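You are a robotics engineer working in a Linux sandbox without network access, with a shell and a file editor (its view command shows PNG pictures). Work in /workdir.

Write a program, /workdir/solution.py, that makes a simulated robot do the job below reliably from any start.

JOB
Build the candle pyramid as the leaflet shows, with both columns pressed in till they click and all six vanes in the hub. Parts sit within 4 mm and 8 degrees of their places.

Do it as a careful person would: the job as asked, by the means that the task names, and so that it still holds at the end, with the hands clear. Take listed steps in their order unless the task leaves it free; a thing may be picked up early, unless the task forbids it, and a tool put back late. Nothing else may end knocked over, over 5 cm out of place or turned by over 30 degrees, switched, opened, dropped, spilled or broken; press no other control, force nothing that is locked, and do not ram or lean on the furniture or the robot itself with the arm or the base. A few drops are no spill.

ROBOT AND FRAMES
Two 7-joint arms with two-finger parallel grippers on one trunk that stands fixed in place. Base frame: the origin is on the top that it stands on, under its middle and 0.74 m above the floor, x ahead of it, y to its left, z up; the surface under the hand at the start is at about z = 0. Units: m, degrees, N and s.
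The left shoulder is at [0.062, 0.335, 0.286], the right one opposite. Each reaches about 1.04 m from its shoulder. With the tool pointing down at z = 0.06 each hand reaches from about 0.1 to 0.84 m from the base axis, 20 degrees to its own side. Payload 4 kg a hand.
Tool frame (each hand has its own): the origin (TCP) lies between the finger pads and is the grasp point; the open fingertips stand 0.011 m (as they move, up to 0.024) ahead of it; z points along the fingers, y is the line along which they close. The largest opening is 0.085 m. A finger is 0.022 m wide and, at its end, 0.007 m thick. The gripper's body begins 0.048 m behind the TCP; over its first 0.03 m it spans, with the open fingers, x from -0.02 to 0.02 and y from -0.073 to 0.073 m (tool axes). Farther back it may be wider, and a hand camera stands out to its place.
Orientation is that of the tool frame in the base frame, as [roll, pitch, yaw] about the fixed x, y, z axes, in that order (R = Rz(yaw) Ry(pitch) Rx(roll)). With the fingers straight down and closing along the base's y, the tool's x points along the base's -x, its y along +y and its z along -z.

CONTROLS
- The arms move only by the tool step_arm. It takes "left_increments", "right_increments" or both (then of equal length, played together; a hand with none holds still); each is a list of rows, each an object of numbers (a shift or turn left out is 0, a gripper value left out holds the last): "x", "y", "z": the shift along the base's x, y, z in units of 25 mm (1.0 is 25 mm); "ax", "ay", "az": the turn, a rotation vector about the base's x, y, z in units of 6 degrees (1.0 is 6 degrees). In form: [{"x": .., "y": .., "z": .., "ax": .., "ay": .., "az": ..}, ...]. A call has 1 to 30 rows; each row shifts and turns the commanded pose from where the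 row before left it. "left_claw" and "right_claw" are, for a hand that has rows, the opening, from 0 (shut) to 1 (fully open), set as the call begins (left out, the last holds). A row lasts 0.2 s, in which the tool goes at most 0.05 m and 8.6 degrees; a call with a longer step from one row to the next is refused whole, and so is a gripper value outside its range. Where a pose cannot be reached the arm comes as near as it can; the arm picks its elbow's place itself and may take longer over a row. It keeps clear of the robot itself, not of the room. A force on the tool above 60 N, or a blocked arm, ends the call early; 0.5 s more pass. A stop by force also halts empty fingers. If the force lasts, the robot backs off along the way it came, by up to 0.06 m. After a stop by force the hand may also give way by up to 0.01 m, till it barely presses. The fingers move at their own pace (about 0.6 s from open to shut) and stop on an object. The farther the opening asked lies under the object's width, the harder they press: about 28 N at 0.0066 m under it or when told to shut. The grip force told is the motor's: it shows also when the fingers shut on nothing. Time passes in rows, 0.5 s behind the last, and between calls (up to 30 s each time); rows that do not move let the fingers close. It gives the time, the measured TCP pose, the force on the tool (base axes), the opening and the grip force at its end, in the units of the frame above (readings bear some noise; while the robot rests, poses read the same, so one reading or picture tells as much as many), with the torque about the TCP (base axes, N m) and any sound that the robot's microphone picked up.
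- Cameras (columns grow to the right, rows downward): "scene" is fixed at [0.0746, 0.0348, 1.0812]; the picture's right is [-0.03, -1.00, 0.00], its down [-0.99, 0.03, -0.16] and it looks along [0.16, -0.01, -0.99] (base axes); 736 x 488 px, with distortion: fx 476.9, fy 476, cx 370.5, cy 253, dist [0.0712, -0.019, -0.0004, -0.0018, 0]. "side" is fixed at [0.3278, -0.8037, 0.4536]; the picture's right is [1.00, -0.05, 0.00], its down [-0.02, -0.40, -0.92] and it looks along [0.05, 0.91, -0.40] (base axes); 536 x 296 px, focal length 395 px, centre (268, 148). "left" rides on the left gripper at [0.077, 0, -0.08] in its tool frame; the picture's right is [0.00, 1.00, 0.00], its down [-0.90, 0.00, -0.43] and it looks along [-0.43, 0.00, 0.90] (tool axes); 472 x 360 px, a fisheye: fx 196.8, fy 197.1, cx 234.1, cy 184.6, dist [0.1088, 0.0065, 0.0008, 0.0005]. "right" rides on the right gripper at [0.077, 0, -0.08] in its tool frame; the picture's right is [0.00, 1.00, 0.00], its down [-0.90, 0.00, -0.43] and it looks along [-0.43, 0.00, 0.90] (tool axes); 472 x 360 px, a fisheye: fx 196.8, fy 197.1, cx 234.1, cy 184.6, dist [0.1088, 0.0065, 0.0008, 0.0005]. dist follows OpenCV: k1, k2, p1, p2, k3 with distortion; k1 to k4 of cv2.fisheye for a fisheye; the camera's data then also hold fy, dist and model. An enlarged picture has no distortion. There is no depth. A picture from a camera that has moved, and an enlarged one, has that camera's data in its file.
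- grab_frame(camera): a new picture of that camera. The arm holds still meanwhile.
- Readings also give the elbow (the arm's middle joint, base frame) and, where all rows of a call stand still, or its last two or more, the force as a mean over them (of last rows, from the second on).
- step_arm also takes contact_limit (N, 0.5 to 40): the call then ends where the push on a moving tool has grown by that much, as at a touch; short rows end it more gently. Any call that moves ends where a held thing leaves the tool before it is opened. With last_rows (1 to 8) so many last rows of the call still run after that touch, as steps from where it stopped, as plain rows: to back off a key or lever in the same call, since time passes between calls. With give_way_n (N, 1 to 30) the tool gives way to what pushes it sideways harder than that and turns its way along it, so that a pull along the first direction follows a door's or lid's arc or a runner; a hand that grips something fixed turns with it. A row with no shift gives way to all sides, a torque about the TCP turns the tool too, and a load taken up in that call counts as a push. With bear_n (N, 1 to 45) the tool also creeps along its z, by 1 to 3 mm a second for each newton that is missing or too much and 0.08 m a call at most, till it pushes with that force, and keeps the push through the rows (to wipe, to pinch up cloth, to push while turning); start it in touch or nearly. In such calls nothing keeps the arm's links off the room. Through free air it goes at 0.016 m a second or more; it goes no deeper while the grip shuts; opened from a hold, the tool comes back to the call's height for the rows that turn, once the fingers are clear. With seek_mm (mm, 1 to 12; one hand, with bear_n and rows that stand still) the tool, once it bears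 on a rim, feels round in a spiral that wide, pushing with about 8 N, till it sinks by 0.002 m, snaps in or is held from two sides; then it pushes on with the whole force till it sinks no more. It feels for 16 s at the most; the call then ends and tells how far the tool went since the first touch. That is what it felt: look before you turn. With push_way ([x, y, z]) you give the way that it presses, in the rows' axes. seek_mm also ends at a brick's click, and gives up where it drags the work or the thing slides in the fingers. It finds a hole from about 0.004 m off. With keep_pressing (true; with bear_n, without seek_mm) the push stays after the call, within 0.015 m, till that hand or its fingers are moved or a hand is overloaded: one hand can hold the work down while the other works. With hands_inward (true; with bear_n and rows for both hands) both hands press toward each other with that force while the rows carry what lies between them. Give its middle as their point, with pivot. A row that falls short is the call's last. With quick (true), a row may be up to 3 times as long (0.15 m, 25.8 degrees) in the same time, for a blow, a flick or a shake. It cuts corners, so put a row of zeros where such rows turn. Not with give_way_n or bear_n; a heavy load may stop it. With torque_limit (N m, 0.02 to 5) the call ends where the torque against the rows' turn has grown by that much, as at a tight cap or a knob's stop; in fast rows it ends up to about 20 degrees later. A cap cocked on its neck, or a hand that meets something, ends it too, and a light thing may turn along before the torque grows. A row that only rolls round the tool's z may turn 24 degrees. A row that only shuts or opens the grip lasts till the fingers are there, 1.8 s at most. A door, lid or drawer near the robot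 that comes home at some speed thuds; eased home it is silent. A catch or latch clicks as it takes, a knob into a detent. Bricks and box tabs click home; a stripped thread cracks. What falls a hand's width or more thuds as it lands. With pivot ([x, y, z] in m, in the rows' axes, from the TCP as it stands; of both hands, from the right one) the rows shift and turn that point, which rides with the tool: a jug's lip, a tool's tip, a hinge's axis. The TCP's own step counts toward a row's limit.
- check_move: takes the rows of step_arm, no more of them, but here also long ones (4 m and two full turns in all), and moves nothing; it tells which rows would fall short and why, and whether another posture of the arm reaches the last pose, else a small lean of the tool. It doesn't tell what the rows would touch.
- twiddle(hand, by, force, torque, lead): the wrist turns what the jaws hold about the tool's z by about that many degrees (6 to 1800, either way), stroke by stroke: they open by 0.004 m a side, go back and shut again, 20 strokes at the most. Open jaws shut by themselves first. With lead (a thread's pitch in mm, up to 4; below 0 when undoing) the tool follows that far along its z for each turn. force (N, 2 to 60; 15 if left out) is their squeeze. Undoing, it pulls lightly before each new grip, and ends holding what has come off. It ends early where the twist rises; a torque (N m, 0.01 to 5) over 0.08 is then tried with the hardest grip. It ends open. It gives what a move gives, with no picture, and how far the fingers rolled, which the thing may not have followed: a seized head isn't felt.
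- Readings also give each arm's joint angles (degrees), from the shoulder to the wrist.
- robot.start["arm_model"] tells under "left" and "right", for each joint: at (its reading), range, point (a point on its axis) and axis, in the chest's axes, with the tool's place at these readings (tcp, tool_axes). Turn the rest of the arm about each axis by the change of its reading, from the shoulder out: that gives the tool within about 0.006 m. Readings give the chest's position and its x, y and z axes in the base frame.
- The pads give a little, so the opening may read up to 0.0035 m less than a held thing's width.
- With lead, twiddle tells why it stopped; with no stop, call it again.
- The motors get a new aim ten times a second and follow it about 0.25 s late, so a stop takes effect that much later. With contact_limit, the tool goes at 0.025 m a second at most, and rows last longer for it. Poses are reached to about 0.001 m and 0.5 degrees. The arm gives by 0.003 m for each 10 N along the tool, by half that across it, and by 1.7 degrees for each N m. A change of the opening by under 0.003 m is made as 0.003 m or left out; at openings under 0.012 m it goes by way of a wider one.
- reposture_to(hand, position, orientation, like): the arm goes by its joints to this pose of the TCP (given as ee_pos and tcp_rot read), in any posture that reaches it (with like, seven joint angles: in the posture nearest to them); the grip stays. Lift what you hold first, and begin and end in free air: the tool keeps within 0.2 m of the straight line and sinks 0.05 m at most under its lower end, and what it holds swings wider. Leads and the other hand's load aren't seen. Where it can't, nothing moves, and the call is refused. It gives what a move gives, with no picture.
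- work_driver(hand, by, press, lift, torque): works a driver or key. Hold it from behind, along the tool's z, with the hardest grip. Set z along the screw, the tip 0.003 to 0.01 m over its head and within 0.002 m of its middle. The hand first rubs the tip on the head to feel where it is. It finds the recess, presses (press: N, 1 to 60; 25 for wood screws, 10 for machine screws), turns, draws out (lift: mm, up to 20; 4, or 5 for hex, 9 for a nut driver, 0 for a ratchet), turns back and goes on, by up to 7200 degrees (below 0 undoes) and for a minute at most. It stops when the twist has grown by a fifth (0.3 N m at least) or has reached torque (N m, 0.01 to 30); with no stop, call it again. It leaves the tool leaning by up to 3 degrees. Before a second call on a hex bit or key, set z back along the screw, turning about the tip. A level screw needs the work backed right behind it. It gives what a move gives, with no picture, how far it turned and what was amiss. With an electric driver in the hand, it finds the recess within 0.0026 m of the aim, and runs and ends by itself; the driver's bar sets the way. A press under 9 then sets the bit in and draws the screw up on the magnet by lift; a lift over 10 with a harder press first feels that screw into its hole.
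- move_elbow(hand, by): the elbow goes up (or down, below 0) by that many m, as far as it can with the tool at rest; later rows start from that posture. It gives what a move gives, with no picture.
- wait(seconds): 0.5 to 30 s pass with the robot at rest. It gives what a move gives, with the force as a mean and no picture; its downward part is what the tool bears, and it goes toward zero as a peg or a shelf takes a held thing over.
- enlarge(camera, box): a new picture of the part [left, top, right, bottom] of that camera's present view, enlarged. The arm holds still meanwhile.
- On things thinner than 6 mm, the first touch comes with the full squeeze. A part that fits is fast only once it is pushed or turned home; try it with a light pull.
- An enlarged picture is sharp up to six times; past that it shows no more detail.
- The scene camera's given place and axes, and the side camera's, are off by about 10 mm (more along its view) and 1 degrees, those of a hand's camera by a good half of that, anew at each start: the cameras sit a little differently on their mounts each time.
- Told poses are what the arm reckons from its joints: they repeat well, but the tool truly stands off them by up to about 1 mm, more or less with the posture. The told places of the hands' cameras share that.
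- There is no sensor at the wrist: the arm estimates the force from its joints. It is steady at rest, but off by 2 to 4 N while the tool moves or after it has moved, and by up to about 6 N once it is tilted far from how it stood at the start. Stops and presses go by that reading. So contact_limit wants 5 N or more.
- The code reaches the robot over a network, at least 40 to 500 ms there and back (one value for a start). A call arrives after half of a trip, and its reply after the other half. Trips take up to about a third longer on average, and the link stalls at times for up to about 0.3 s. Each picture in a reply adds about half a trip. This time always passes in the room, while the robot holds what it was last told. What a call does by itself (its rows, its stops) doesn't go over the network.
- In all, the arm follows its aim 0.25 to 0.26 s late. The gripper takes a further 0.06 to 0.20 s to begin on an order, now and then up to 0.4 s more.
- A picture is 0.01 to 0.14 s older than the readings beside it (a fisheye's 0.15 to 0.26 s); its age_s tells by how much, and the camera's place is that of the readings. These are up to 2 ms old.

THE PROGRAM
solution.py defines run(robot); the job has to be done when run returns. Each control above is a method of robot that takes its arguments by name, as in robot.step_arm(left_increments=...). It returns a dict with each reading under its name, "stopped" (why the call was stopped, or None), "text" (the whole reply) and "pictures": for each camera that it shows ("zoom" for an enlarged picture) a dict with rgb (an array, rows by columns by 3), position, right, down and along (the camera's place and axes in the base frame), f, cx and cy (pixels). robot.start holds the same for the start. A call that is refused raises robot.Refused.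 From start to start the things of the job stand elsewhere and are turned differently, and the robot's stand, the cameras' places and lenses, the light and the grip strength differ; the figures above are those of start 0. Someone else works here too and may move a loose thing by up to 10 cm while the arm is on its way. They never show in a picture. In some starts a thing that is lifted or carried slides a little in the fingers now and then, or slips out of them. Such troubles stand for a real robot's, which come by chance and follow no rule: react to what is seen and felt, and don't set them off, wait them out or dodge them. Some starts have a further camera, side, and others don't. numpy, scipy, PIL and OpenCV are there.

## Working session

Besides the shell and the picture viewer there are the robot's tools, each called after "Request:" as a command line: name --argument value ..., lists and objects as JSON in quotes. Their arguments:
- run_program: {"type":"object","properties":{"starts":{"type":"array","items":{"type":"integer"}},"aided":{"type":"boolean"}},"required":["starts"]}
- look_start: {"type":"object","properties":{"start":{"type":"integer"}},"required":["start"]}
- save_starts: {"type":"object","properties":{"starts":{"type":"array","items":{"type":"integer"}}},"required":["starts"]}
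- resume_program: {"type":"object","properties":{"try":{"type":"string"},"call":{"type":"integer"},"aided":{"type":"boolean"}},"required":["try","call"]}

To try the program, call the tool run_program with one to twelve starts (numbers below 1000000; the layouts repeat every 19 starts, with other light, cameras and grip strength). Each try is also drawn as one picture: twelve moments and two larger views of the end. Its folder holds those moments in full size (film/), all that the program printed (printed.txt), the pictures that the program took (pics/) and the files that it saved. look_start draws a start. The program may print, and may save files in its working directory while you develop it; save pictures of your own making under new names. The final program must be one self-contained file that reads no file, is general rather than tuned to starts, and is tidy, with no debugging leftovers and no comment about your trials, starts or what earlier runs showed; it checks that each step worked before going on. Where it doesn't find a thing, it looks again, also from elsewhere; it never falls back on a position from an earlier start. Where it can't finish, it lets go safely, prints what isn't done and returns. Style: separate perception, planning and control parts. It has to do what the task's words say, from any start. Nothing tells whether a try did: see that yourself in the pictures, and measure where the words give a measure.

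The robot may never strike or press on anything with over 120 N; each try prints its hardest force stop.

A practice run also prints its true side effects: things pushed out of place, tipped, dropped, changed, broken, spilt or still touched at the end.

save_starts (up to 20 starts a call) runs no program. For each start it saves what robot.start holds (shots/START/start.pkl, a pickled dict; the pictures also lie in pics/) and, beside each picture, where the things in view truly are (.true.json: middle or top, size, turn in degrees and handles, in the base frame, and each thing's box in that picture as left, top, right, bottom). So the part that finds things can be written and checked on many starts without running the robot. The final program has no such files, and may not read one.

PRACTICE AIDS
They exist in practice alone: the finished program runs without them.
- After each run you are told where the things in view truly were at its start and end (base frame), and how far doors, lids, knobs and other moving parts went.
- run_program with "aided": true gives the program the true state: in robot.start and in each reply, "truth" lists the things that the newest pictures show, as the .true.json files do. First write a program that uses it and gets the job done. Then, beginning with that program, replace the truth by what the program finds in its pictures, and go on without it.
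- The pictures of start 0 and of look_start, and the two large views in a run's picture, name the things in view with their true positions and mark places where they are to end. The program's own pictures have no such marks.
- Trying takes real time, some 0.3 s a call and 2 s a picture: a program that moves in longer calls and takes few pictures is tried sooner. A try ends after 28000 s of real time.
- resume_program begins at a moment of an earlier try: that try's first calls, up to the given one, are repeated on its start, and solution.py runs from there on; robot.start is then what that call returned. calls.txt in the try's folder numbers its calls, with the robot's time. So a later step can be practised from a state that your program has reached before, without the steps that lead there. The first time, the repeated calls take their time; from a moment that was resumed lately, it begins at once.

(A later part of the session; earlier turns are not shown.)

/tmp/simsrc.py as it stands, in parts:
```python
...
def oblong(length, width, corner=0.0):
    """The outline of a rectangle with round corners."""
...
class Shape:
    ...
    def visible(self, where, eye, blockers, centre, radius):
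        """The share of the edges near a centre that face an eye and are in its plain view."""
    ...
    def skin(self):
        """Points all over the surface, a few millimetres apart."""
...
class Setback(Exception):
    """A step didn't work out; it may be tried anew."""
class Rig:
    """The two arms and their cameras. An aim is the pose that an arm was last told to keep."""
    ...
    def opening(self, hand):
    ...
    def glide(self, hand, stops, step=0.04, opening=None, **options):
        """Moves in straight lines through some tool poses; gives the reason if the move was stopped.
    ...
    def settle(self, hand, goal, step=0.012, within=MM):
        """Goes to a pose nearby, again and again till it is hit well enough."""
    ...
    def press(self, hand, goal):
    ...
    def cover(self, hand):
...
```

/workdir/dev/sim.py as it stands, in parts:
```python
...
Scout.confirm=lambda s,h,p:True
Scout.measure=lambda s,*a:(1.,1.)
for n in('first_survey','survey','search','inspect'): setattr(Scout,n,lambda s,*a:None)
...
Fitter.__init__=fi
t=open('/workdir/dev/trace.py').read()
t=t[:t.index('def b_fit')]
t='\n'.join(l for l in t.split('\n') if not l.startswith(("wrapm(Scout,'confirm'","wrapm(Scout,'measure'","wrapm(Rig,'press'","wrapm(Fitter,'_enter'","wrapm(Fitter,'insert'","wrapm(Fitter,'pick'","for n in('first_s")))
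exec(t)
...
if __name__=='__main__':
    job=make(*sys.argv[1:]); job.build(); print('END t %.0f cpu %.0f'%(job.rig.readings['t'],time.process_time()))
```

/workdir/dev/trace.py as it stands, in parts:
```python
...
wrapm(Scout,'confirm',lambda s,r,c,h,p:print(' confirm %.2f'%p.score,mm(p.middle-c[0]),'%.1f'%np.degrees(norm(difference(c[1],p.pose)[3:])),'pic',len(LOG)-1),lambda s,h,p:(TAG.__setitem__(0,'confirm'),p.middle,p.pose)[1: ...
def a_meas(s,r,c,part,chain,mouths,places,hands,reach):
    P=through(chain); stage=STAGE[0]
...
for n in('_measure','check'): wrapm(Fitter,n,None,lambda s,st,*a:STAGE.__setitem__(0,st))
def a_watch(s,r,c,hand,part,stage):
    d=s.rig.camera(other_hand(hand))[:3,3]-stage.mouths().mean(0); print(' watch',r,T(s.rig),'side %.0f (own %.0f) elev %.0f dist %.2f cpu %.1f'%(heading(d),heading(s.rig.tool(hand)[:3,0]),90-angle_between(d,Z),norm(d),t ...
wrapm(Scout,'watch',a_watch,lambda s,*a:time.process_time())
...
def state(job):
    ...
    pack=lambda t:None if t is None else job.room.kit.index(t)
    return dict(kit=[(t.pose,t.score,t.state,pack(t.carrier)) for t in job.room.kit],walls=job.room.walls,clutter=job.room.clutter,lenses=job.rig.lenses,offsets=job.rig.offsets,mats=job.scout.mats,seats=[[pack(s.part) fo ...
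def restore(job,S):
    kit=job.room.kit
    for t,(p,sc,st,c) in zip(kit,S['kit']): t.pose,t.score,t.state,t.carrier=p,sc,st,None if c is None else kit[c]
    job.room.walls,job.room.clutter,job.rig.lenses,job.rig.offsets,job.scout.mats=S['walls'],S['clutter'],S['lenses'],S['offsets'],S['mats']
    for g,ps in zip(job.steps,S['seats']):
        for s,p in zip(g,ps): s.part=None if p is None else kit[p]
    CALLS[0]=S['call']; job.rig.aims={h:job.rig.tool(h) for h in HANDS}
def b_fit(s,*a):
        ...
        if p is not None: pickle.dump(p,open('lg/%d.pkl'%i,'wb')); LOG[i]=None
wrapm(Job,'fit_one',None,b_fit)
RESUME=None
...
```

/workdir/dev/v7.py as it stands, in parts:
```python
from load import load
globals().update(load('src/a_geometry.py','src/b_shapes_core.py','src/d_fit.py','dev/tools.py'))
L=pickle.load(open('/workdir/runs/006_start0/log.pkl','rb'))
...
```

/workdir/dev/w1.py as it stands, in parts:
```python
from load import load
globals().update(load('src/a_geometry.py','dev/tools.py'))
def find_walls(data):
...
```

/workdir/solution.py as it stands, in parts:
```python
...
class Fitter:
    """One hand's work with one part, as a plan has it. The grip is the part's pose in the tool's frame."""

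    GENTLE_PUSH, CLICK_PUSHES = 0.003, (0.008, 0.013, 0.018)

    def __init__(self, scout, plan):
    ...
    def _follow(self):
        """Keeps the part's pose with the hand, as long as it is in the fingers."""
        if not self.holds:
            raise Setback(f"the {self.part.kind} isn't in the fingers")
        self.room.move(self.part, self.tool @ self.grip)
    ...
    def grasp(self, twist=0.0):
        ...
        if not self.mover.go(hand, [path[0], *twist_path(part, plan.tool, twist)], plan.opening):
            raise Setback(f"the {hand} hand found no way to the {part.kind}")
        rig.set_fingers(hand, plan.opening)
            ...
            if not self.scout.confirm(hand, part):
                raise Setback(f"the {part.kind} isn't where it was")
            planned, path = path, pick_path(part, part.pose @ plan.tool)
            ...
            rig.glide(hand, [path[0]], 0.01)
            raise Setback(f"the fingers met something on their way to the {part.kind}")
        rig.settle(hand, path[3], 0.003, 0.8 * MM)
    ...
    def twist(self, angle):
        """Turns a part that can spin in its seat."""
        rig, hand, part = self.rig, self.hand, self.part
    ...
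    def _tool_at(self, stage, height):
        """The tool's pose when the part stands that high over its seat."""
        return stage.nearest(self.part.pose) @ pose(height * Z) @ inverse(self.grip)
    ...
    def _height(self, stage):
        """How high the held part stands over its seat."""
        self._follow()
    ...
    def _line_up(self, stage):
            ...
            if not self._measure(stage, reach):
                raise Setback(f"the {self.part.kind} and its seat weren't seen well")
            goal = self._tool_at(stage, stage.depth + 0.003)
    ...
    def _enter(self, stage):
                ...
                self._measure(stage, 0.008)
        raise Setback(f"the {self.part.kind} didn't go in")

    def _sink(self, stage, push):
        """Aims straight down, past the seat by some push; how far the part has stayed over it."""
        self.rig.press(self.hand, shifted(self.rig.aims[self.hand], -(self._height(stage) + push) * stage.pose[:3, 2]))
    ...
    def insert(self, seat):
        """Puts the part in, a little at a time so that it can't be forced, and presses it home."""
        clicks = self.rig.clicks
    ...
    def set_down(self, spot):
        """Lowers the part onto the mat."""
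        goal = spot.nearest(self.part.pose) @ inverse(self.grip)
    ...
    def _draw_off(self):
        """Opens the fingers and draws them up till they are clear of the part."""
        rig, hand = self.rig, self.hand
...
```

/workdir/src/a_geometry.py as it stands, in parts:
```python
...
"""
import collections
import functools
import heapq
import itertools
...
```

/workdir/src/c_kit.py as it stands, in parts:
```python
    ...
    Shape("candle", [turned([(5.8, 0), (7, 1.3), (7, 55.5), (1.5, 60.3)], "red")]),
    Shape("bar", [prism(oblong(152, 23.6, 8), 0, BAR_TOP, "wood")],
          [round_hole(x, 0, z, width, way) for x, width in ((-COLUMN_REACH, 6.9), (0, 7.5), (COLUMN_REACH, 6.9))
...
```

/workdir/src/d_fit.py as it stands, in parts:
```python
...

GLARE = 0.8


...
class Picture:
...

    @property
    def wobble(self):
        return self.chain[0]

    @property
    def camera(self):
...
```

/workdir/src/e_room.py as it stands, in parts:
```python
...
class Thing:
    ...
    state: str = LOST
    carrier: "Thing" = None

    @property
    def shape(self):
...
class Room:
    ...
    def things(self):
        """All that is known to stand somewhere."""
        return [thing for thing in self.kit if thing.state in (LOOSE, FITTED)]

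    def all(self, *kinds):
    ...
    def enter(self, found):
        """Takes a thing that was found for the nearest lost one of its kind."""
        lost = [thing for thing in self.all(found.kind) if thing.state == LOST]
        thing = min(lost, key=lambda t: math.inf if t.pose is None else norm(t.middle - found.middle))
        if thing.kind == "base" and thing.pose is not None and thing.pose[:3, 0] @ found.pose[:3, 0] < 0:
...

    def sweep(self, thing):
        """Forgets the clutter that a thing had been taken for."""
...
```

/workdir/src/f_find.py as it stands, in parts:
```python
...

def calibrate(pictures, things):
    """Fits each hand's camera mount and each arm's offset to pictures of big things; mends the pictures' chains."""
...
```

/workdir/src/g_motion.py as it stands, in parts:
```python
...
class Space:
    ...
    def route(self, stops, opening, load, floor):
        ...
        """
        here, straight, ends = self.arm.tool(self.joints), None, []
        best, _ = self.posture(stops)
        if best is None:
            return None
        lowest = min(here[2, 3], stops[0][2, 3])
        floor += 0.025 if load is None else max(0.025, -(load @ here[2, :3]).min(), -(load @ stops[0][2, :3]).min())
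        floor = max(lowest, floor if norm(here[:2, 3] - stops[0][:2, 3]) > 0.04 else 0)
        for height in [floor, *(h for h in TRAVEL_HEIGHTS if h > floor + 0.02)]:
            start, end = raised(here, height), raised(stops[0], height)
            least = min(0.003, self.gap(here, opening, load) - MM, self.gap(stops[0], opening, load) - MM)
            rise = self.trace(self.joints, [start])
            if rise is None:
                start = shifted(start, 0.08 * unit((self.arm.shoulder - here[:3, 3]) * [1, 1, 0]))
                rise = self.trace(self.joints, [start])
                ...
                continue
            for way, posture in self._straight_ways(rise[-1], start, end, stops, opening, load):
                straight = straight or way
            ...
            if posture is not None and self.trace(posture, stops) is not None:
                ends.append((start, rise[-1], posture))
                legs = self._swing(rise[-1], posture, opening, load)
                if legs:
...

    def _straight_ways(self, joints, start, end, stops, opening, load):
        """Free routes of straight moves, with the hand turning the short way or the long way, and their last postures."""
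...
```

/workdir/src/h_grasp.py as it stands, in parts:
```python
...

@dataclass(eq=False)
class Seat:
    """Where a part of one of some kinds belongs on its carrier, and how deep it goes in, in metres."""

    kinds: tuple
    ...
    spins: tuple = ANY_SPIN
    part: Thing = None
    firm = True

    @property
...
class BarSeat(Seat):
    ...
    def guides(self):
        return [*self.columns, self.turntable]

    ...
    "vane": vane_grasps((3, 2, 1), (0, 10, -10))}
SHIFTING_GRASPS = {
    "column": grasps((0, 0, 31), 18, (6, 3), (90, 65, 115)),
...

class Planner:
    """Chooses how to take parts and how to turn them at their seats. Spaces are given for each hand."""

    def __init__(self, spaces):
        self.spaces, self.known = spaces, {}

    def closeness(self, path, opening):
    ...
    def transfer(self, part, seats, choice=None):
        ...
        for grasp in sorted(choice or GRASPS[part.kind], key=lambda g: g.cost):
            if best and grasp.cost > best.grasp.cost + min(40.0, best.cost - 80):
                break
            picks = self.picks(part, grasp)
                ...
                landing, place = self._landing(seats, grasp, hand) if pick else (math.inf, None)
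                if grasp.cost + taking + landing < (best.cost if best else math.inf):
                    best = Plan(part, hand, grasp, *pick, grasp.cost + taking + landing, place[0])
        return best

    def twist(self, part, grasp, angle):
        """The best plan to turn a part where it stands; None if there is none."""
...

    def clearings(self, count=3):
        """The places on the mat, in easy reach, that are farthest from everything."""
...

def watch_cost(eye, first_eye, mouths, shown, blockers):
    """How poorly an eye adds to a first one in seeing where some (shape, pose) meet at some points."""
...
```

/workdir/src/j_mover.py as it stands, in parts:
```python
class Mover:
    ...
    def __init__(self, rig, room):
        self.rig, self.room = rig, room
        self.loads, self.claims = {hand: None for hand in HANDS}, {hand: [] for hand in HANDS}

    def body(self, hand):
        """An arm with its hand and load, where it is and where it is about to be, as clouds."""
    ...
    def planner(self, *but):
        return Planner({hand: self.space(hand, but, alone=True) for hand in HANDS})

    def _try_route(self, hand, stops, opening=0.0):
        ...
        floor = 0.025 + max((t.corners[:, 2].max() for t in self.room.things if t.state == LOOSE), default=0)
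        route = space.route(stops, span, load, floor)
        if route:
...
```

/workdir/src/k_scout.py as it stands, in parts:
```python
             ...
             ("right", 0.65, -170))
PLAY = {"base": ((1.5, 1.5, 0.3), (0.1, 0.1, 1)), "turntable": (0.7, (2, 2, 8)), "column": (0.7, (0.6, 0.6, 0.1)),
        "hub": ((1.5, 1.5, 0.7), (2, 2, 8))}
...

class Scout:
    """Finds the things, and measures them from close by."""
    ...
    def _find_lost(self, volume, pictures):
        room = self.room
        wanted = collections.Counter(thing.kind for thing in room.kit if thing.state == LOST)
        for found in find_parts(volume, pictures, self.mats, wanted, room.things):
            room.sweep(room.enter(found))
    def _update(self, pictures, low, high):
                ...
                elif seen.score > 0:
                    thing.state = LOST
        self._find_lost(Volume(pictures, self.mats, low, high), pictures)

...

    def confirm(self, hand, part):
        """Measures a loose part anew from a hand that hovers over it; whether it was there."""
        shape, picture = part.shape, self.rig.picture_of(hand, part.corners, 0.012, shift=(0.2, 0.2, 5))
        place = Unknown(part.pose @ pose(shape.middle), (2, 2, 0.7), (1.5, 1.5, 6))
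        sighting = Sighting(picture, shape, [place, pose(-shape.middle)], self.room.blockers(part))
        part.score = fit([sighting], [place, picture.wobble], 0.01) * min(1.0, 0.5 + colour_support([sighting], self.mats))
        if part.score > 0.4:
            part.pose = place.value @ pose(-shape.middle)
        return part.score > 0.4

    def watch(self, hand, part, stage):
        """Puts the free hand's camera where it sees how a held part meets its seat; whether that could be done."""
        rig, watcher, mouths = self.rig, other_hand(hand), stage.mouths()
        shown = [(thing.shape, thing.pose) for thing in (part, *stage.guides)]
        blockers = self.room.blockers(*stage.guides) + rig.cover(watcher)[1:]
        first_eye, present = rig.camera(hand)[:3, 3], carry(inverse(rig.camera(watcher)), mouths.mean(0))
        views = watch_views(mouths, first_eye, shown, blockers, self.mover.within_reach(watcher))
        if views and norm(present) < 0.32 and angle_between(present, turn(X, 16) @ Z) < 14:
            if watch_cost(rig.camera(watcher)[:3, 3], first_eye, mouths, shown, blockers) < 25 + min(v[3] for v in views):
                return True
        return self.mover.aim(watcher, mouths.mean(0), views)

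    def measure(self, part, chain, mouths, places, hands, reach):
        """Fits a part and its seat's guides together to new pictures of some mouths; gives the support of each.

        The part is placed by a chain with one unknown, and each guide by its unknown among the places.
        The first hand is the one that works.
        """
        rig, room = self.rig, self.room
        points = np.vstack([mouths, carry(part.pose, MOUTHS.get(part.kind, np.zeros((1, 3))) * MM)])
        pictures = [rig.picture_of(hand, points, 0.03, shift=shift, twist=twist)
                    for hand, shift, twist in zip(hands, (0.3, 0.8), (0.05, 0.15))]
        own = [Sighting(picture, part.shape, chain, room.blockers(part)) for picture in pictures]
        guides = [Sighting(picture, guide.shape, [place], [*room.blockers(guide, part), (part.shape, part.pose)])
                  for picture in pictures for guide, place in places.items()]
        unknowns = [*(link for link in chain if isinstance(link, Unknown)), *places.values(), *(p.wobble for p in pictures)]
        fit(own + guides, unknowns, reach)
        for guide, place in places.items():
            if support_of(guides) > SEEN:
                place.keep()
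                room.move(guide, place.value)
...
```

```bash
cd /workdir/dev; cat > e_1.py <<'E'
from ed import *
sub('src/c_kit.py','oblong(152, 23.6, 8)','oblong(152, 24, 8)')
s=open('/workdir/src/h_grasp.py').read().replace('23.6','24'); open('/workdir/src/h_grasp.py','w').write(s)
# things
sub('src/e_room.py','''    carrier: "Thing" = None

''','''    seat: "Seat" = None
    misses: int = 0

    @property
    def carrier(self):
        return self.seat and self.seat.carrier

    @property
    def lineage(self):
        """The thing and all that carries it, from the bottom up."""
        return [*self.carrier.lineage, self] if self.seat else [self]

''')
sub('src/e_room.py','''if thing.state in (LOOSE, FITTED)]
''','''if thing.lineage[0].state == LOOSE]

    @property
    def lost(self):
        return [thing for thing in self.kit if thing.state == LOST]
''')
sub('src/e_room.py','''        lost = [thing for thing in self.all(found.kind) if thing.state == LOST]
''','''        lost = [thing for thing in self.lost if thing.kind == found.kind]
''')
sub('src/e_room.py','''    def sweep(self, thing):''','''    def lose(self, thing):
        """Takes a thing for lost, and frees its seat and those on it."""
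        if thing.seat:
            for rider in [rider for rider in self.kit if rider.carrier is thing]:
                self.lose(rider)
            thing.seat.part = None
        thing.state, thing.seat = LOST, None

    def sweep(self, thing):''')
# exits
cut('src/g_motion.py','''        here, straight, ends = self.arm.tool''','''            for way, posture in self._straight_ways''','''        here, straight, ends = self.arm.tool(self.joints), None, []
        best, _ = self.posture(stops)
        if best is None:
            return None
        lowest = min(here[2, 3], stops[0][2, 3])
        floor += 0.025 if load is None else max(0.025, -(load @ here[2, :3]).min(), -(load @ stops[0][2, :3]).min())
        floor = max(lowest, floor if norm(here[:2, 3] - stops[0][:2, 3]) > 0.04 else 0)
        for height in [floor, *(h for h in TRAVEL_HEIGHTS if h > floor + 0.02)]:
            start, rise = self._exit(self.joints, here, height, opening, load)
            end, _ = self._exit(best, stops[0], height, opening, load)
            if start is None or end is None:
                continue
''')
sub('src/g_motion.py','self._straight_ways(rise[-1], start','self._straight_ways(rise, start')
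sub('src/g_motion.py','''ends.append((start, rise[-1], posture))
                legs = self._swing(rise[-1], posture''','''ends.append((start, rise, posture))
                legs = self._swing(rise, posture''')
sub('src/g_motion.py','''    def _straight_ways(self''','''    def _exit(self, joints, tool, height, opening, load):
        """A pose at some height that a free straight move leads to, and its posture: right above, if there is room."""
        least, top = min(0.003, self.gap(tool, opening, load) - MM), raised(tool, height)
        home = heading(self.arm.shoulder - tool[:3, 3])
        asides = [length * turn(Z, home + angle)[:, 0] for length in (0.05, 0.1, 0.16) for angle in (0, 45, -45, 90, -90, 180)]
        fallback = None, None
        for aside in [np.zeros(3), *asides]:
            out = shifted(top, aside)
            roomy = self.gap(out, opening, load) > 0.027
            if (roomy or not aside.any()) and self.free(line(tool, out), opening, load, least):
                path = self.trace(joints, [out])
                if path is not None and (roomy or out[2, 3] < tool[2, 3] + 0.001):
                    return out, path[-1]
                fallback = fallback if path is None else (out, path[-1])
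        return fallback

    def _straight_ways(self''')
# seats
cut('src/h_grasp.py','''    @property
    def lookout(self):
        """The shift''','''    @property
    def guides''','')
sub('src/h_grasp.py','''    @property
    def lookout(self):
        return 0.035 * self.pose[:3, 1]

''','')
sub('src/h_grasp.py','''        return [*self.columns, self.turntable]''','''        return [*self.columns, self.turntable][:2 + self.on_shaft]''')
sub('src/h_grasp.py','''    part: Thing = None
    firm = True
''','''    part: Thing = None
    firm, pushes_due = True, 0
''')
sub('src/h_grasp.py','''

@dataclass(eq=False)
class BarSeat''','''
    def height_of(self, where):
        """How high a part stands over its seated pose; None if it isn't in the seat at all."""
        off = difference(self.nearest(where), where)
        in_line = norm(off[:2]) < 3 * MM and math.degrees(norm(off[3:])) < 7
        return off[2] if in_line and -3 * MM < off[2] < self.depth - 1.5 * MM else None

    def book(self, part):
        part.state, part.seat, self.part = FITTED, self, part


@dataclass(eq=False)
class BarSeat''')
sub('src/h_grasp.py','''SHIFTING_GRASPS = {''','''THUMBS = {kind: grasps((0, 0, height), 0, (0,), (0,))[0] for kind, height in (
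    ("column", COLUMN_TOP), ("turntable", SHAFT_TOP), ("candle", 60.3), ("knob", 17), ("hub", HUB_TOP), ("vane", 9.2))}
LOOKOUTS = {"bar": (0, 35, 0), "hub": (-30, 0, 0)}
SHIFTING_GRASPS = {''')
sub('src/h_grasp.py','''class Planner:
    """Chooses how to take parts and how to turn them at their seats. Spaces are given for each hand."""

    def __init__(self, spaces):
        self.spaces, self.known = spaces, {}
''','''def lookout(kind, tool):
    """A tool pose shifted so that the held part doesn't hide what is under it from its own hand's camera."""
    return shifted(tool, tool[:3, :3] @ LOOKOUTS.get(kind, (0, 0, 0)) * [MM, MM, 0])


class Planner:
    """Chooses how to take parts and how to turn them at their seats.

    Spaces are given for each hand. Failures count how often each (part, hand, grasp) has been tried in vain.
    """

    def __init__(self, spaces, failures):
        self.spaces, self.failures, self.known = spaces, failures, {}
''')
sub('src/h_grasp.py','''                if grasp.cost + taking + landing < (best.cost if best else math.inf):
                    best = Plan(part, hand, grasp, *pick, grasp.cost + taking + landing, place[0])
''','''                cost = grasp.cost + taking + landing + 50 * self.failures[part, hand, grasp]
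                if cost < (best.cost if best else math.inf):
                    best = Plan(part, hand, grasp, *pick, cost, place[0])
''')
sub('src/h_grasp.py','''            if best and grasp.cost > best.grasp.cost + min(40.0, best.cost - 80):
''','''            settled = best and not self.failures[part, best.hand, best.grasp]
            if settled and grasp.cost > best.grasp.cost + min(40.0, best.cost - 80):
''')
cut('src/h_grasp.py','    def twist(self, part','    def clearings','''    def touch(self, part, grasp, twist=0.0):
        """The best plan to make a grasp on a part that stays where it is, and to twist it; None if there is none."""
        picks = self.picks(part, grasp, twist)
        plans = [Plan(part, hand, grasp, *pick, cost + 50 * self.failures[part, hand, grasp])
                 for hand in HANDS for cost, pick in [self.cheapest(hand, picks)] if pick]
        return min(plans, key=lambda plan: plan.cost, default=None)

''')
sub('src/j_mover.py','''for hand in HANDS}, {hand: [] for hand in HANDS}
''','''for hand in HANDS}, {hand: [] for hand in HANDS}
        self.failures = collections.Counter()
''')
sub('src/j_mover.py','alone=True) for hand in HANDS})','alone=True) for hand in HANDS}, self.failures)')
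sub('src/j_mover.py','''        route = space.route(stops, span, load, floor)''','''        route = space.route(stops, span, load, min(floor, 0.22))''')
# places
sub('src/f_find.py','''def calibrate(pictures''','''def best_turn(carrier, riders, pictures, blockers):
    """The angle by which a carrier has turned about its axis, going by the edges of itself and its riders."""
    def agreement(angle):
        move = carrier.pose @ spin(angle) @ inverse(carrier.pose)
        sightings = [Sighting(picture, thing.shape, [move @ thing.pose], blockers)
                     for picture in pictures for thing in (carrier, *riders)]
        return sum(s.agreement(np.zeros((1, 2)))[0] * len(s.points) for s in sightings if s.trace() >= 12)
    rough = max(np.arange(-180.0, 180.0, 6.0), key=lambda angle: agreement(angle) * (1 - 0.0002 * abs(angle)))
    return max(rough + np.arange(-3.0, 3.1, 1.5), key=agreement)


class Places:
    """Unknown poses for some things of the pyramid and for all that carries them, each on its carrier.

    Each is as doubtful as its play makes it, in mm and in degrees.
    """

    PLAY = {"base": ((1.5, 1.5, 0.5), (0.1, 0.1, 1)), "column": (0.3, (0.4, 0.4, 0.1)),
            "turntable": (0.4, (1.5, 1.5, 8)), "hub": (0.5, (1.5, 1.5, 8))}

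    def __init__(self, things):
        self.unknowns = {}
        for thing in self.under(things):
            back = inverse(thing.carrier.pose) if thing.seat else np.eye(4)
            place = Unknown(back @ (thing.seat.nearest(thing.pose) if thing.seat else thing.pose), *self.PLAY[thing.kind])
            place.value, self.unknowns[thing] = back @ thing.pose, place

    @staticmethod
    def under(things):
        return list(dict.fromkeys(link for thing in things for link in thing.lineage))

    def chain(self, thing):
        return [self.unknowns[link] for link in thing.lineage]

    def fit(self, room, guides, pictures, reach, also=(), unknowns=(), part=None):
        """Fits some guides and what carries them to pictures, along with the sightings of a part and its unknowns.

        What is seen well is moved in the room. Gives the support of the guides, and that of all the things.
        """
        things, hidden_by = self.under(guides), [(part.shape, part.pose)] if part else []
        sightings = {thing: [Sighting(picture, thing.shape, self.chain(thing), room.blockers(thing, part) + hidden_by)
                             for picture in pictures] for thing in things}
        before, everything = {thing: self.unknowns[thing].value for thing in things}, sum(sightings.values(), [])
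        fit([*also, *everything], [*unknowns, *map(self.unknowns.get, things), *(p.wobble for p in pictures)], reach)
        for thing in things:
            if support_of(everything) > SEEN:
                self.unknowns[thing].keep()
                room.move(thing, through(self.chain(thing)))
            else:
                self.unknowns[thing].value = before[thing]
        return support_of([s for guide in guides for s in sightings[guide]]), support_of(everything)


def calibrate(pictures''')
sub('src/d_fit.py','GLARE = 0.8\n','GLARE, SEEN = 0.8, 0.38\n')
cut('src/k_scout.py','PLAY = {','class Scout','''ROUND_VIEWS = (("left", 115, 22), ("right", -115, 22), ("left", 55, 45), ("right", -55, 45))


''')
sub('src/k_scout.py','''        wanted = collections.Counter(thing.kind for thing in room.kit if thing.state == LOST)
''','''        wanted = collections.Counter(thing.kind for thing in room.lost)
''')
sub('src/k_scout.py','''                    thing.state = LOST
''','''                    room.lose(thing)
''')
cut('src/k_scout.py','    def confirm(',None,'''    def confirm(self, hand, part):
        """Measures a part anew from a hand that hovers over it; whether it was there.

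        A part that has been missed before, and then found there again, needn't show as well.
        """
        shape, picture = part.shape, self.rig.picture_of(hand, part.corners, 0.012, shift=(0.2, 0.2, 5))
        place = Unknown(part.pose @ pose(shape.middle), (2, 2, 0.7), (1.5, 1.5, 6))
        sighting = Sighting(picture, shape, [place, pose(-shape.middle)], self.room.blockers(part))
        part.score = fit([sighting], [place, picture.wobble], 0.01) * min(1.0, 0.5 + colour_support([sighting], self.mats))
        if part.score < max(0.4, 0.65 - 0.13 * part.misses):
            part.misses += 1
            return False
        self.room.move(part, place.value @ pose(-shape.middle))
        return True

    def watch(self, hand, part, stage, used=()):
        """Puts the free hand's camera where it sees how a part meets its seat; whether that could be done.

        It keeps away from the places of the eyes that have been used.
        """
        rig, watcher, mouths = self.rig, other_hand(hand), stage.mouths()
        shown = [(thing.shape, thing.pose) for thing in (part, *stage.guides)]
        scene = mouths, rig.camera(hand)[:3, 3], used, shown, self.room.blockers(part, *stage.guides) + rig.cover(watcher)[1:]
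        views, present = watch_views(self.mover.within_reach(watcher), *scene), carry(inverse(rig.camera(watcher)), mouths.mean(0))
        if views and norm(present) < 0.36 and angle_between(present, turn(X, 16) @ Z) < 14:
            if watch_cost(rig.camera(watcher)[:3, 3], *scene) < 25 + min(view[3] for view in views):
                return True
        return self.mover.aim(watcher, mouths.mean(0), views)

    def measure(self, part, chain, stage, places, hands, reach):
        """Fits a part, placed by a chain, together with its seat to new pictures; the first hand is the one that works.

        Gives the support of the part, of the seat's guides, and of these with all that carries them.
        """
        points = np.vstack([stage.mouths(), carry(part.pose, MOUTHS.get(part.kind, np.zeros((1, 3))) * MM)])
        pictures = [self.rig.picture_of(hand, points, 0.03, shift=shift, twist=twist)
                    for hand, shift, twist in zip(hands, (0.3, 0.8), (0.05, 0.15))]
        own = [Sighting(picture, part.shape, chain, self.room.blockers(part)) for picture in pictures]
        unknowns = [link for link in chain if isinstance(link, Unknown)]
        supports = places.fit(self.room, stage.guides, pictures, reach, own, unknowns, part)
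        return support_of(own), *supports

    def inspect(self, seats, turned_by=0.0):
        """Looks at the pyramid from all round, and books in some seats just the parts that are seen in them."""
        room, (base,) = self.room, self.room.all("base")
        pictures = self._views_of(carry(base.pose, 0.11 * Z), 0.135, [
            (hand, side + turned_by, elevation, 0.36) for hand, side, elevation in ROUND_VIEWS])
        if len(pictures) < 2:
            raise Setback("the cameras found no views of the pyramid")
        if Places([base]).fit(room, [base], pictures, 0.008)[0] < SEEN:
            room.lose(base)
            raise Setback("the pyramid isn't where it was")
        for carrier in (thing for thing in room.all("turntable", "hub") if thing.state == FITTED):
            riders = [thing for thing in room.things if thing.carrier is carrier and thing.kind != "hub"]
            angle = best_turn(carrier, riders, pictures, room.blockers(carrier, *riders))
            room.move(carrier, carrier.pose @ spin(angle))
            Places([carrier]).fit(room, [carrier], pictures, 0.002)
        for seat in seats:
            if all(guide is base or guide.state == FITTED for guide in seat.stages[0].guides):
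                self._inspect_seat(seat, pictures)

    def _inspect_seat(self, seat, pictures):
        room, booked = self.room, seat.part
        near = [part for part in room.all(*seat.kinds) if part.state == LOST
                or part.state == LOOSE and norm(part.pose[:3, 3] - seat.pose[:3, 3]) < 0.015]
        for part in [booked] if booked else sorted(near, key=lambda p: p.state == LOST):
            place = Unknown(part.pose if booked else seat.nearest(seat.pose if part.pose is None else part.pose), 2, (3, 3, 4))
            sightings = [Sighting(picture, part.shape, [place], room.blockers(part)) for picture in pictures]
            support = fit(sightings, [place], 0.003) * min(1.0, 0.4 + colour_support(sightings, self.mats))
            height = seat.height_of(place.value)
            if sum(len(s.points) for s in sightings) < 40:
                return
            if height is not None and support > (0.3 if booked else 0.55):
                room.move(part, place.value)
                seat.book(part)
                seat.pushes_due = int(height > 2.2 * MM or (part.kind == "column" and not booked))
                return
        if booked:
            room.lose(booked)
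''')
cut('src/h_grasp.py','def watch_cost(',None,'''def watch_cost(eye, mouths, first_eye, used, shown, blockers):
    """How poorly an eye adds to a first one and some used ones in seeing where some (shape, pose) meet at the mouths."""
    cost = 0.0
    for mouth in mouths:
        near = [entry for entry in shown if norm(carry(entry[1], entry[0].skin[::4]) - mouth).min() < 0.02]
        for shape, where in near:
            others = [*blockers, *(entry for entry in shown if entry[1] is not where)]
            cost += 240 * (1 - shape.visible(where, eye, others, mouth, 0.024)) ** 2 / len(near)
        across = abs(math.sin(math.radians(heading(eye - mouth) - heading(first_eye - mouth))))
        cost += 30 * (1 - across) + 3 * max(0.0, 50 - angle_between(eye - mouth, first_eye - mouth))
        cost += sum(2.5 * max(0.0, 35 - angle_between(eye - mouth, other - mouth)) for other in used)
    return cost / len(mouths)


def watch_views(within_reach, mouths, *scene):
    """Views of a joint for the free hand, as (heading, elevation, distance, cost); the scene is as for watch_cost."""
    target, views = mouths.mean(0), []
    for side, elevation in itertools.product(range(0, 360, 20), (15, 27, 40, 55)):
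        distances = [d for d in (0.23, 0.28, 0.34) if within_reach(view_pose(target, side, elevation, d))]
        if distances:
            cost = watch_cost(eye_at(target, side, elevation, distances[0]), mouths, *scene)
            views += [(side, elevation, d, cost + 0.5 * abs(elevation - 27) + 250 * (d - 0.23)) for d in distances]
    return views
''')
E
python3 e_1.py
cat > ../src/l_fitter.py <<'E'


# ======================================================================================================================
# Control 3: taking a part and fitting it
# ======================================================================================================================

class Fitter:
    """One hand's work with one part, as a plan has it. The grip is the part's pose in the tool's frame.

    A push is how far the arm aims past where the part stops it; it gives about 2.5 N for each millimetre.
    """

    GENTLE_PUSH, FIRM_PUSHES, HARD_PUSHES = 0.003, (0.004, 0.008), (0.008, 0.013, 0.018)

    def __init__(self, scout, plan):
        self.rig, self.room, self.mover, self.scout = scout.rig, scout.room, scout.mover, scout
        self.plan, self.hand, self.part, self.grip = plan, plan.hand, plan.part, plan.grip
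        self.origin, self.watchers, self.places, self.clicks = None, [plan.hand], Places([]), self.rig.clicks

    @property
    def tool(self):
        return self.rig.tool(self.hand)

    @property
    def holds(self):
        return -0.004 < self.rig.opening(self.hand) - self.plan.grasp.width < 0.004

    @property
    def clicked(self):
        return self.rig.clicks > self.clicks

    def _follow(self):
        """Keeps the part's pose with the hand, as long as it is in the fingers."""
        self.room.move(self.part, self.tool @ self.grip)
        if not self.holds:
            raise Setback(f"the {self.part.kind} isn't in the fingers")
        self.mover.loads[self.hand] = carry(self.grip, thinned(self.part.shape.skin, 0.003))

    def _approach(self, opening, twist=0.0):
        """Hovers over the part in a posture that can twist it, looks at it again and brings the fingers just short of it."""
        rig, hand, part, plan = self.rig, self.hand, self.part, self.plan
        path = pick_path(part, part.pose @ plan.tool)
        if not self.mover.go(hand, [path[0], *twist_path(part, plan.tool, twist)], opening):
            raise Setback(f"the {hand} hand found no way to the {part.kind}")
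        rig.set_fingers(hand, opening)
        for _ in range(3):
            if not self.scout.confirm(hand, part):
                if part.state == FITTED:
                    break
                self.room.lose(part)
                raise Setback(f"the {part.kind} isn't where it was")
            planned, path = path, pick_path(part, part.pose @ plan.tool)
            rig.settle(hand, path[0], within=2 * MM)
            if norm(planned[-1][:3, 3] - path[-1][:3, 3]) < 0.003:
                break
        if all(rig.glide(hand, [path[2]], 0.005, contact_limit=limit) for limit in (9, 12)):
            rig.glide(hand, [path[0]], 0.01)
            if part.state == LOOSE:
                self.room.lose(part)
            raise Setback(f"the fingers met something on their way to the {part.kind}")
        return path

    def _grasp(self, twist=0.0):
        path = self._approach(self.plan.opening, twist)
        self.rig.settle(self.hand, path[-1], 0.003, 0.8 * MM)
        self.rig.set_fingers(self.hand, 0)

    def twist(self, angle):
        """Turns a part that can spin in its seat."""
        rig, hand, part = self.rig, self.hand, self.part
        self._grasp(angle)
        if self.holds:
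            rig.glide(hand, [part.pose @ spin(angle) @ inverse(part.pose) @ rig.aims[hand]], 0.012)
            self.room.move(part, part.pose @ spin(angle))
        self._draw_off()

    def pick(self):
        self._grasp()
        if not self.holds:
            self.let_go()
            raise Setback(f"the fingers missed the {self.part.kind}")
        self.part.state, self.origin = HELD, self.tool @ self.grip
        self._follow()
        self.rig.glide(self.hand, [shifted(self.tool, 0.03 * Z)], 0.006)
        self._follow()

    def _measure(self, stage, reach):
        """Measures how the part lies in the fingers and where its seat is; gives the supports as Scout.measure does."""
        self._follow()
        pads = pose((fingertip(self.plan.grasp.width) - 0.006) * Z)
        slip = Unknown(pads, (2, 0.3, 2), (3 if self.part.kind in SPINS else 1, 5, 1.5))
        chain = [self.tool, slip, inverse(pads) @ self.grip]
        supports = self.scout.measure(self.part, chain, stage, self.places, self.watchers, reach)
        if supports[0] > SEEN:
            self.grip = slip.value @ inverse(pads) @ self.grip
        self._follow()
        return supports

    def _tool_at(self, stage, height):
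        """The tool's pose when the part stands that high over its seat."""
        return stage.nearest(self.part.pose) @ pose(height * Z) @ inverse(self.grip)

    def _lookout(self, stage):
        return lookout(self.part.kind, self._tool_at(stage, stage.depth + 0.07))

    def _height(self, stage):
        """How high the held part stands over its seat."""
        self._follow()
        return carry(inverse(stage.pose), self.part.pose[:3, 3])[2]

    def bring(self, seats):
        """Takes the held part over the best of some seats, and gives that seat; None if it can't be taken there."""
        hand, planner = self.hand, self.mover.planner()
        landings = planner.ranked(hand, planner.landings(seats, self.grip, self.plan.grasp.release))
        for _, (seat, goal) in itertools.islice(landings, 0, 9, 2):
            path = seat_path(seat, goal, self.grip)
            if self.mover.go(hand, [lookout(self.part.kind, path[0]), path[0], path[-1]]):
                return seat
        return None

    def _watch(self, stage, used=()):
        hand = self.hand
        self.watchers = [hand, other_hand(hand)][:1 + self.scout.watch(hand, self.part, stage, used)]
        self.mover.claims[hand] = []

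    def _line_up(self, stage, used):
        """Brings the part just over the mouth of its seat, by what both cameras see; whether they saw it well."""
        rig, hand = self.rig, self.hand
        rig.settle(hand, self._tool_at(stage, stage.depth + 0.012), within=2 * MM)
        self._follow()
        self.mover.claims[hand] = [self._tool_at(stage, 0), self._lookout(stage)]
        self._watch(stage, used)
        for look, reach in enumerate((0.006, 0.002, 0.002, 0.002)):
            if min(self._measure(stage, reach)) < SEEN:
                return False
            goal = self._tool_at(stage, stage.depth + 0.003)
            miss = goal[:3, 3] - rig.aims[hand][:3, 3]
            rig.settle(hand, goal, 0.004, 1.5 * MM)
            if look and norm(miss[:2]) < 0.9 * MM:
                break
        return True

    def _enter(self, stage):
        """Dips the part into the mouth of its seat; where that fails, looks from elsewhere, and later tries beside it."""
        rig, hand, used, unseen = self.rig, self.hand, [], 0
        for aside in (*np.zeros((3, 3)), *ring(1.2 * MM, 5)[[0, 2, 4, 1, 3]]):
            if self._line_up(stage, used[:2]):
                over, under = (shifted(self._tool_at(stage, stage.depth + height), aside) for height in (0.002, -0.0035))
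                rig.glide(hand, [over], 0.002)
                rig.press(hand, under)
                if self._height(stage) < stage.depth - 1.5 * MM:
                    return
                rig.glide(hand, [shifted(over, 0.01 * Z)], 0.004)
            elif (unseen := unseen + 1) == 3:
                raise Setback(f"the {self.part.kind} and its seat weren't seen well")
            used.append(rig.camera(other_hand(hand))[:3, 3])
            if not stage.firm:
                self._look_down(stage)
        raise Setback(f"the {self.part.kind} didn't go in")

    def _look_down(self, stage):
        """Measures part and seat afresh from well above."""
        self.rig.settle(self.hand, self._lookout(stage), within=2 * MM)
        self.places = Places(stage.guides)
        if not any(self._measure(stage, reach)[2] > SEEN for reach in (0.012, 0.003)):
            raise Setback("the pyramid isn't where it was")

    def _sink(self, stage, push):
        """Aims straight down, past the seat by some push; how far the part has stayed over it."""
        self.rig.press(self.hand, shifted(self.rig.aims[self.hand], -(self._height(stage) + push) * stage.pose[:3, 2]))
        return self._height(stage)

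    def insert(self, seat):
        """Puts the part in, a little at a time so that it can't be forced, and presses it home."""
        self._follow()
        self._look_down(seat.stages[0])
        for stage in seat.stages:
            self._enter(stage)
            while (height := self._height(stage)) > 0.002:
                if self._sink(stage, min(0.0, 0.004 - height)) > height - 0.8 * MM:
                    break
        self._sink(seat, self.GENTLE_PUSH - max(0.0, self._height(seat) - 0.002))
        for push in self.HARD_PUSHES if self.plan.grasp is PIN_GRASP and self._height(seat) < 0.005 else ():
            if not self.clicked:
                self._sink(seat, push - self._height(seat))

    def push_home(self):
        """Presses with shut fingers on a part that is in its seat but not home, harder each time."""
        rig, hand, part, seat = self.rig, self.hand, self.part, self.part.seat
        path = self._approach(0.0)
        rig.settle(hand, backed(path[-1], 0.002), 0.003)
        home = (seat.nearest(part.pose) @ self.plan.tool)[2, 3]
        for push in self.HARD_PUSHES if part.kind in ("column", "knob", "hub") else self.FIRM_PUSHES:
            rig.press(hand, shifted(rig.aims[hand], -(min(self.tool[2, 3] - home, 0.003) + push) * Z))
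            if self.clicked or (part.kind != "column" and self.tool[2, 3] < home + 0.3 * MM):
                break
        rig.glide(hand, [path[0]], 0.008)
        if self.clicked:
            self.room.move(part, seat.nearest(part.pose))
        self._watch(seat)

    def set_down(self, spot):
        """Lowers the part onto the mat."""
        self._follow()
        self._measure(spot, 0.008)
        self.rig.settle(self.hand, self._tool_at(spot, 0) @ pose(self.tool[2, :3] * 0.012), within=2 * MM)
        self.rig.glide(self.hand, [self._tool_at(spot, 0)], 0.002, contact_limit=8)

    def _draw_off(self):
        """Opens the fingers and draws them up till they are clear of the part."""
        rig, hand = self.rig, self.hand
        rig.set_fingers(hand, max(self.plan.grasp.release, rig.opening(hand) + 0.004))
        tips = carry(self.tool, gripper_shape(rig.opening(hand)).corners)[:, 2].min()
        rig.glide(hand, [shifted(self.tool, max(0.01, self.part.corners[:, 2].max() + 0.02 - tips) * Z)], 0.008)

    def let_go(self):
        self.mover.loads[self.hand], self.part.state = None, LOOSE if self.holds else LOST
        self._draw_off()

    def check(self, seat):
        """Looks whether the part sits in its seat, books it there if it does, and gives its height over the seat."""
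        part, place = self.part, Unknown(self.part.pose, 1.5, (3, 3, 4))
        support, *_ = self.scout.measure(part, [place], seat, Places(seat.guides), self.watchers, 0.004)
        height = seat.height_of(place.value)
        if support < SEEN or height is None:
            self.room.lose(part)
            raise Setback(f"the {part.kind} wasn't seen in its seat")
        self.room.move(part, place.value)
        seat.book(part)
        return height

    def back_out(self):
        """Frees the hand after a setback: what it still holds goes onto a clearing, or back where it was."""
        rig, hand, part = self.rig, self.hand, self.part
        self.mover.claims[hand] = []
        if part.state != HELD:
            return
        try:
            if rig.opening(hand) > 0.002:
                self.plan.grasp = replace(self.plan.grasp, width=rig.opening(hand))
                self._follow()
                spots = self.mover.planner().spots(part.kind, STEADY_RESTS[part.kind])
                spot = self.bring(spots) or self.bring([Spot(part.kind, self.origin)])
                if spot:
                    self.set_down(spot)
                else:
                    rig.glide(hand, [shifted(self.tool, -part.corners[:, 2].min() * Z)], 0.004, contact_limit=6)
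        finally:
            self.room.move(part, self.tool @ self.grip)
            self.let_go()
            self.room.lose(part)
E
cat > ../src/m_job.py <<'E'


# ======================================================================================================================
# The job
# ======================================================================================================================

class Job:
    """Goes through the leaflet's steps, and sees to it that a setback is made good."""

    PATIENCE, MOST_ROUNDS = 10, 120
    TURNS = (0, 30, -30, 15, -15, 45, -45)

    def __init__(self, robot):
        self.rig = Rig(robot)
        self.room = Room(find_walls(robot.start["pictures"]["scene"]))
        self.mover = Mover(self.rig, self.room)
        self.scout = Scout(self.rig, self.room, self.mover)
        self.steps, self.turns = leaflet_steps(self.room), itertools.cycle(self.TURNS)
        self.seats = [seat for seats in self.steps for seat in seats]
        self.sought, self.doubtful, self.inspected_at = set(), False, None

    def open_seats(self):
        """The empty seats of the first step that has any."""
        return next(filter(None, ([seat for seat in seats if seat.part is None] for seats in self.steps)), [])

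    @contextlib.contextmanager
    def working(self, plan):
        """A fitter for a plan; after a setback its hand is freed, and the plan is liked less."""
        fitter, tried = Fitter(self.scout, plan), (plan.part, plan.hand, plan.grasp)
        try:
            yield fitter
        except Setback:
            self.mover.failures[tried] += 1
            self.doubtful |= norm(fitter.tool[:2, 3] - self.seats[0].carrier.pose[:2, 3]) < 0.13
            self.sought.discard(plan.part)
            fitter.back_out()
            raise

    def choose(self, seats, ways=(Planner.transfer, Planner.shift)):
        """A plan for one of the parts that belong in some seats: to fit it, or else to put it down better."""
        def failures(part):
            return sum(count for (tried, _, _), count in self.mover.failures.items() if tried is part)

        parts = [part for part in self.room.all(*seats[0].kinds) if part.state == LOOSE]
        parts.sort(key=lambda part: (failures(part) // 2, -lean(part.pose)))
        plans = (way(self.mover.planner(part), part, seats) for way in ways for part in parts)
        return next(filter(None, plans), None)

    def present(self, seats):
        """Turns the turntable till one of some seats on it stands well clear of both columns; gives that seat."""
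        turntable, options = seats[0].carrier, []
        home, columns = turntable.pose, heading(turntable.carrier.pose[:3, 0])
        for side in (columns + 90, columns - 90):
            angle, seat = min(((wrap(side - heading(s.pose[:3, 3] - home[:3, 3])), s) for s in seats), key=lambda e: abs(e[0]))
            angle *= abs(angle) > 12
            self.room.move(turntable, home @ spin(angle))
            plan = self.choose([seat], [Planner.transfer])
            self.room.move(turntable, home)
            options.append(((plan.cost if plan else 1000) + 25 * bool(angle) + 0.1 * abs(angle), angle, seat))
        _, angle, seat = min(options, key=lambda option: option[0])
        plan = angle and self.mover.planner(turntable).touch(turntable, SHAFT_GRASP, angle)
        if plan:
            with self.working(plan) as fitter:
                fitter.twist(angle)
        return seat

    def fit_one(self, seats):
        """Brings a part to one of some seats, or to where it can be taken better."""
        if "tree" in seats[0].kinds:
            seats = [self.present(seats)]
        plan = self.choose(seats)
        if plan is None:
            self.sought.clear()
            self.scout.survey(next(self.turns))
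            raise Setback(f"no {' or '.join(seats[0].kinds)} could be taken")
        with self.working(plan) as fitter:
            fitter.pick()
            seat = fitter.bring([plan.seat] if isinstance(plan.seat, Spot) else seats)
            if seat is None:
                raise Setback(f"the {plan.part.kind} can't be brought to its place as it is held")
            if isinstance(seat, Spot):
                fitter.set_down(seat)
                fitter.let_go()
                self.scout.search(plan.part.middle)
            else:
                fitter.insert(seat)
                fitter.let_go()
                proud = fitter.check(seat) > 1.3 * MM
                seat.pushes_due = 2 * (not fitter.clicked if plan.part.kind == "column" else proud)

    def push_home(self, seat):
        seat.pushes_due -= 1
        part = seat.part
        plan = part.kind in THUMBS and self.mover.planner(part).touch(part, THUMBS[part.kind])
        if plan:
            with self.working(plan) as fitter:
                fitter.push_home()
                if fitter.check(seat) < 2 * MM and (fitter.clicked or part.kind != "column"):
                    seat.pushes_due = 0

    def seek(self):
        """Looks for the things that are newly lost: where they were last, and then all over the top."""
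        new, turned_by = [thing for thing in self.room.lost if thing not in self.sought], next(self.turns)
        self.sought.update(new)
        for thing in new:
            if thing.state == LOST and thing.pose is not None:
                self.scout.search(thing.middle, turned_by)
        if any(thing.state == LOST for thing in new):
            self.scout.survey(turned_by)
        self.sought.intersection_update(self.room.lost)

    def advance(self):
        """Does the next thing that is to be done; whether all is done.

        The pyramid is inspected after a setback near it, before the bar shuts it, and at the end.
        """
        seats, (base,) = self.open_seats(), self.room.all("base")
        milestone = "end" if not seats else "bar" if "bar" in seats[0].kinds else None
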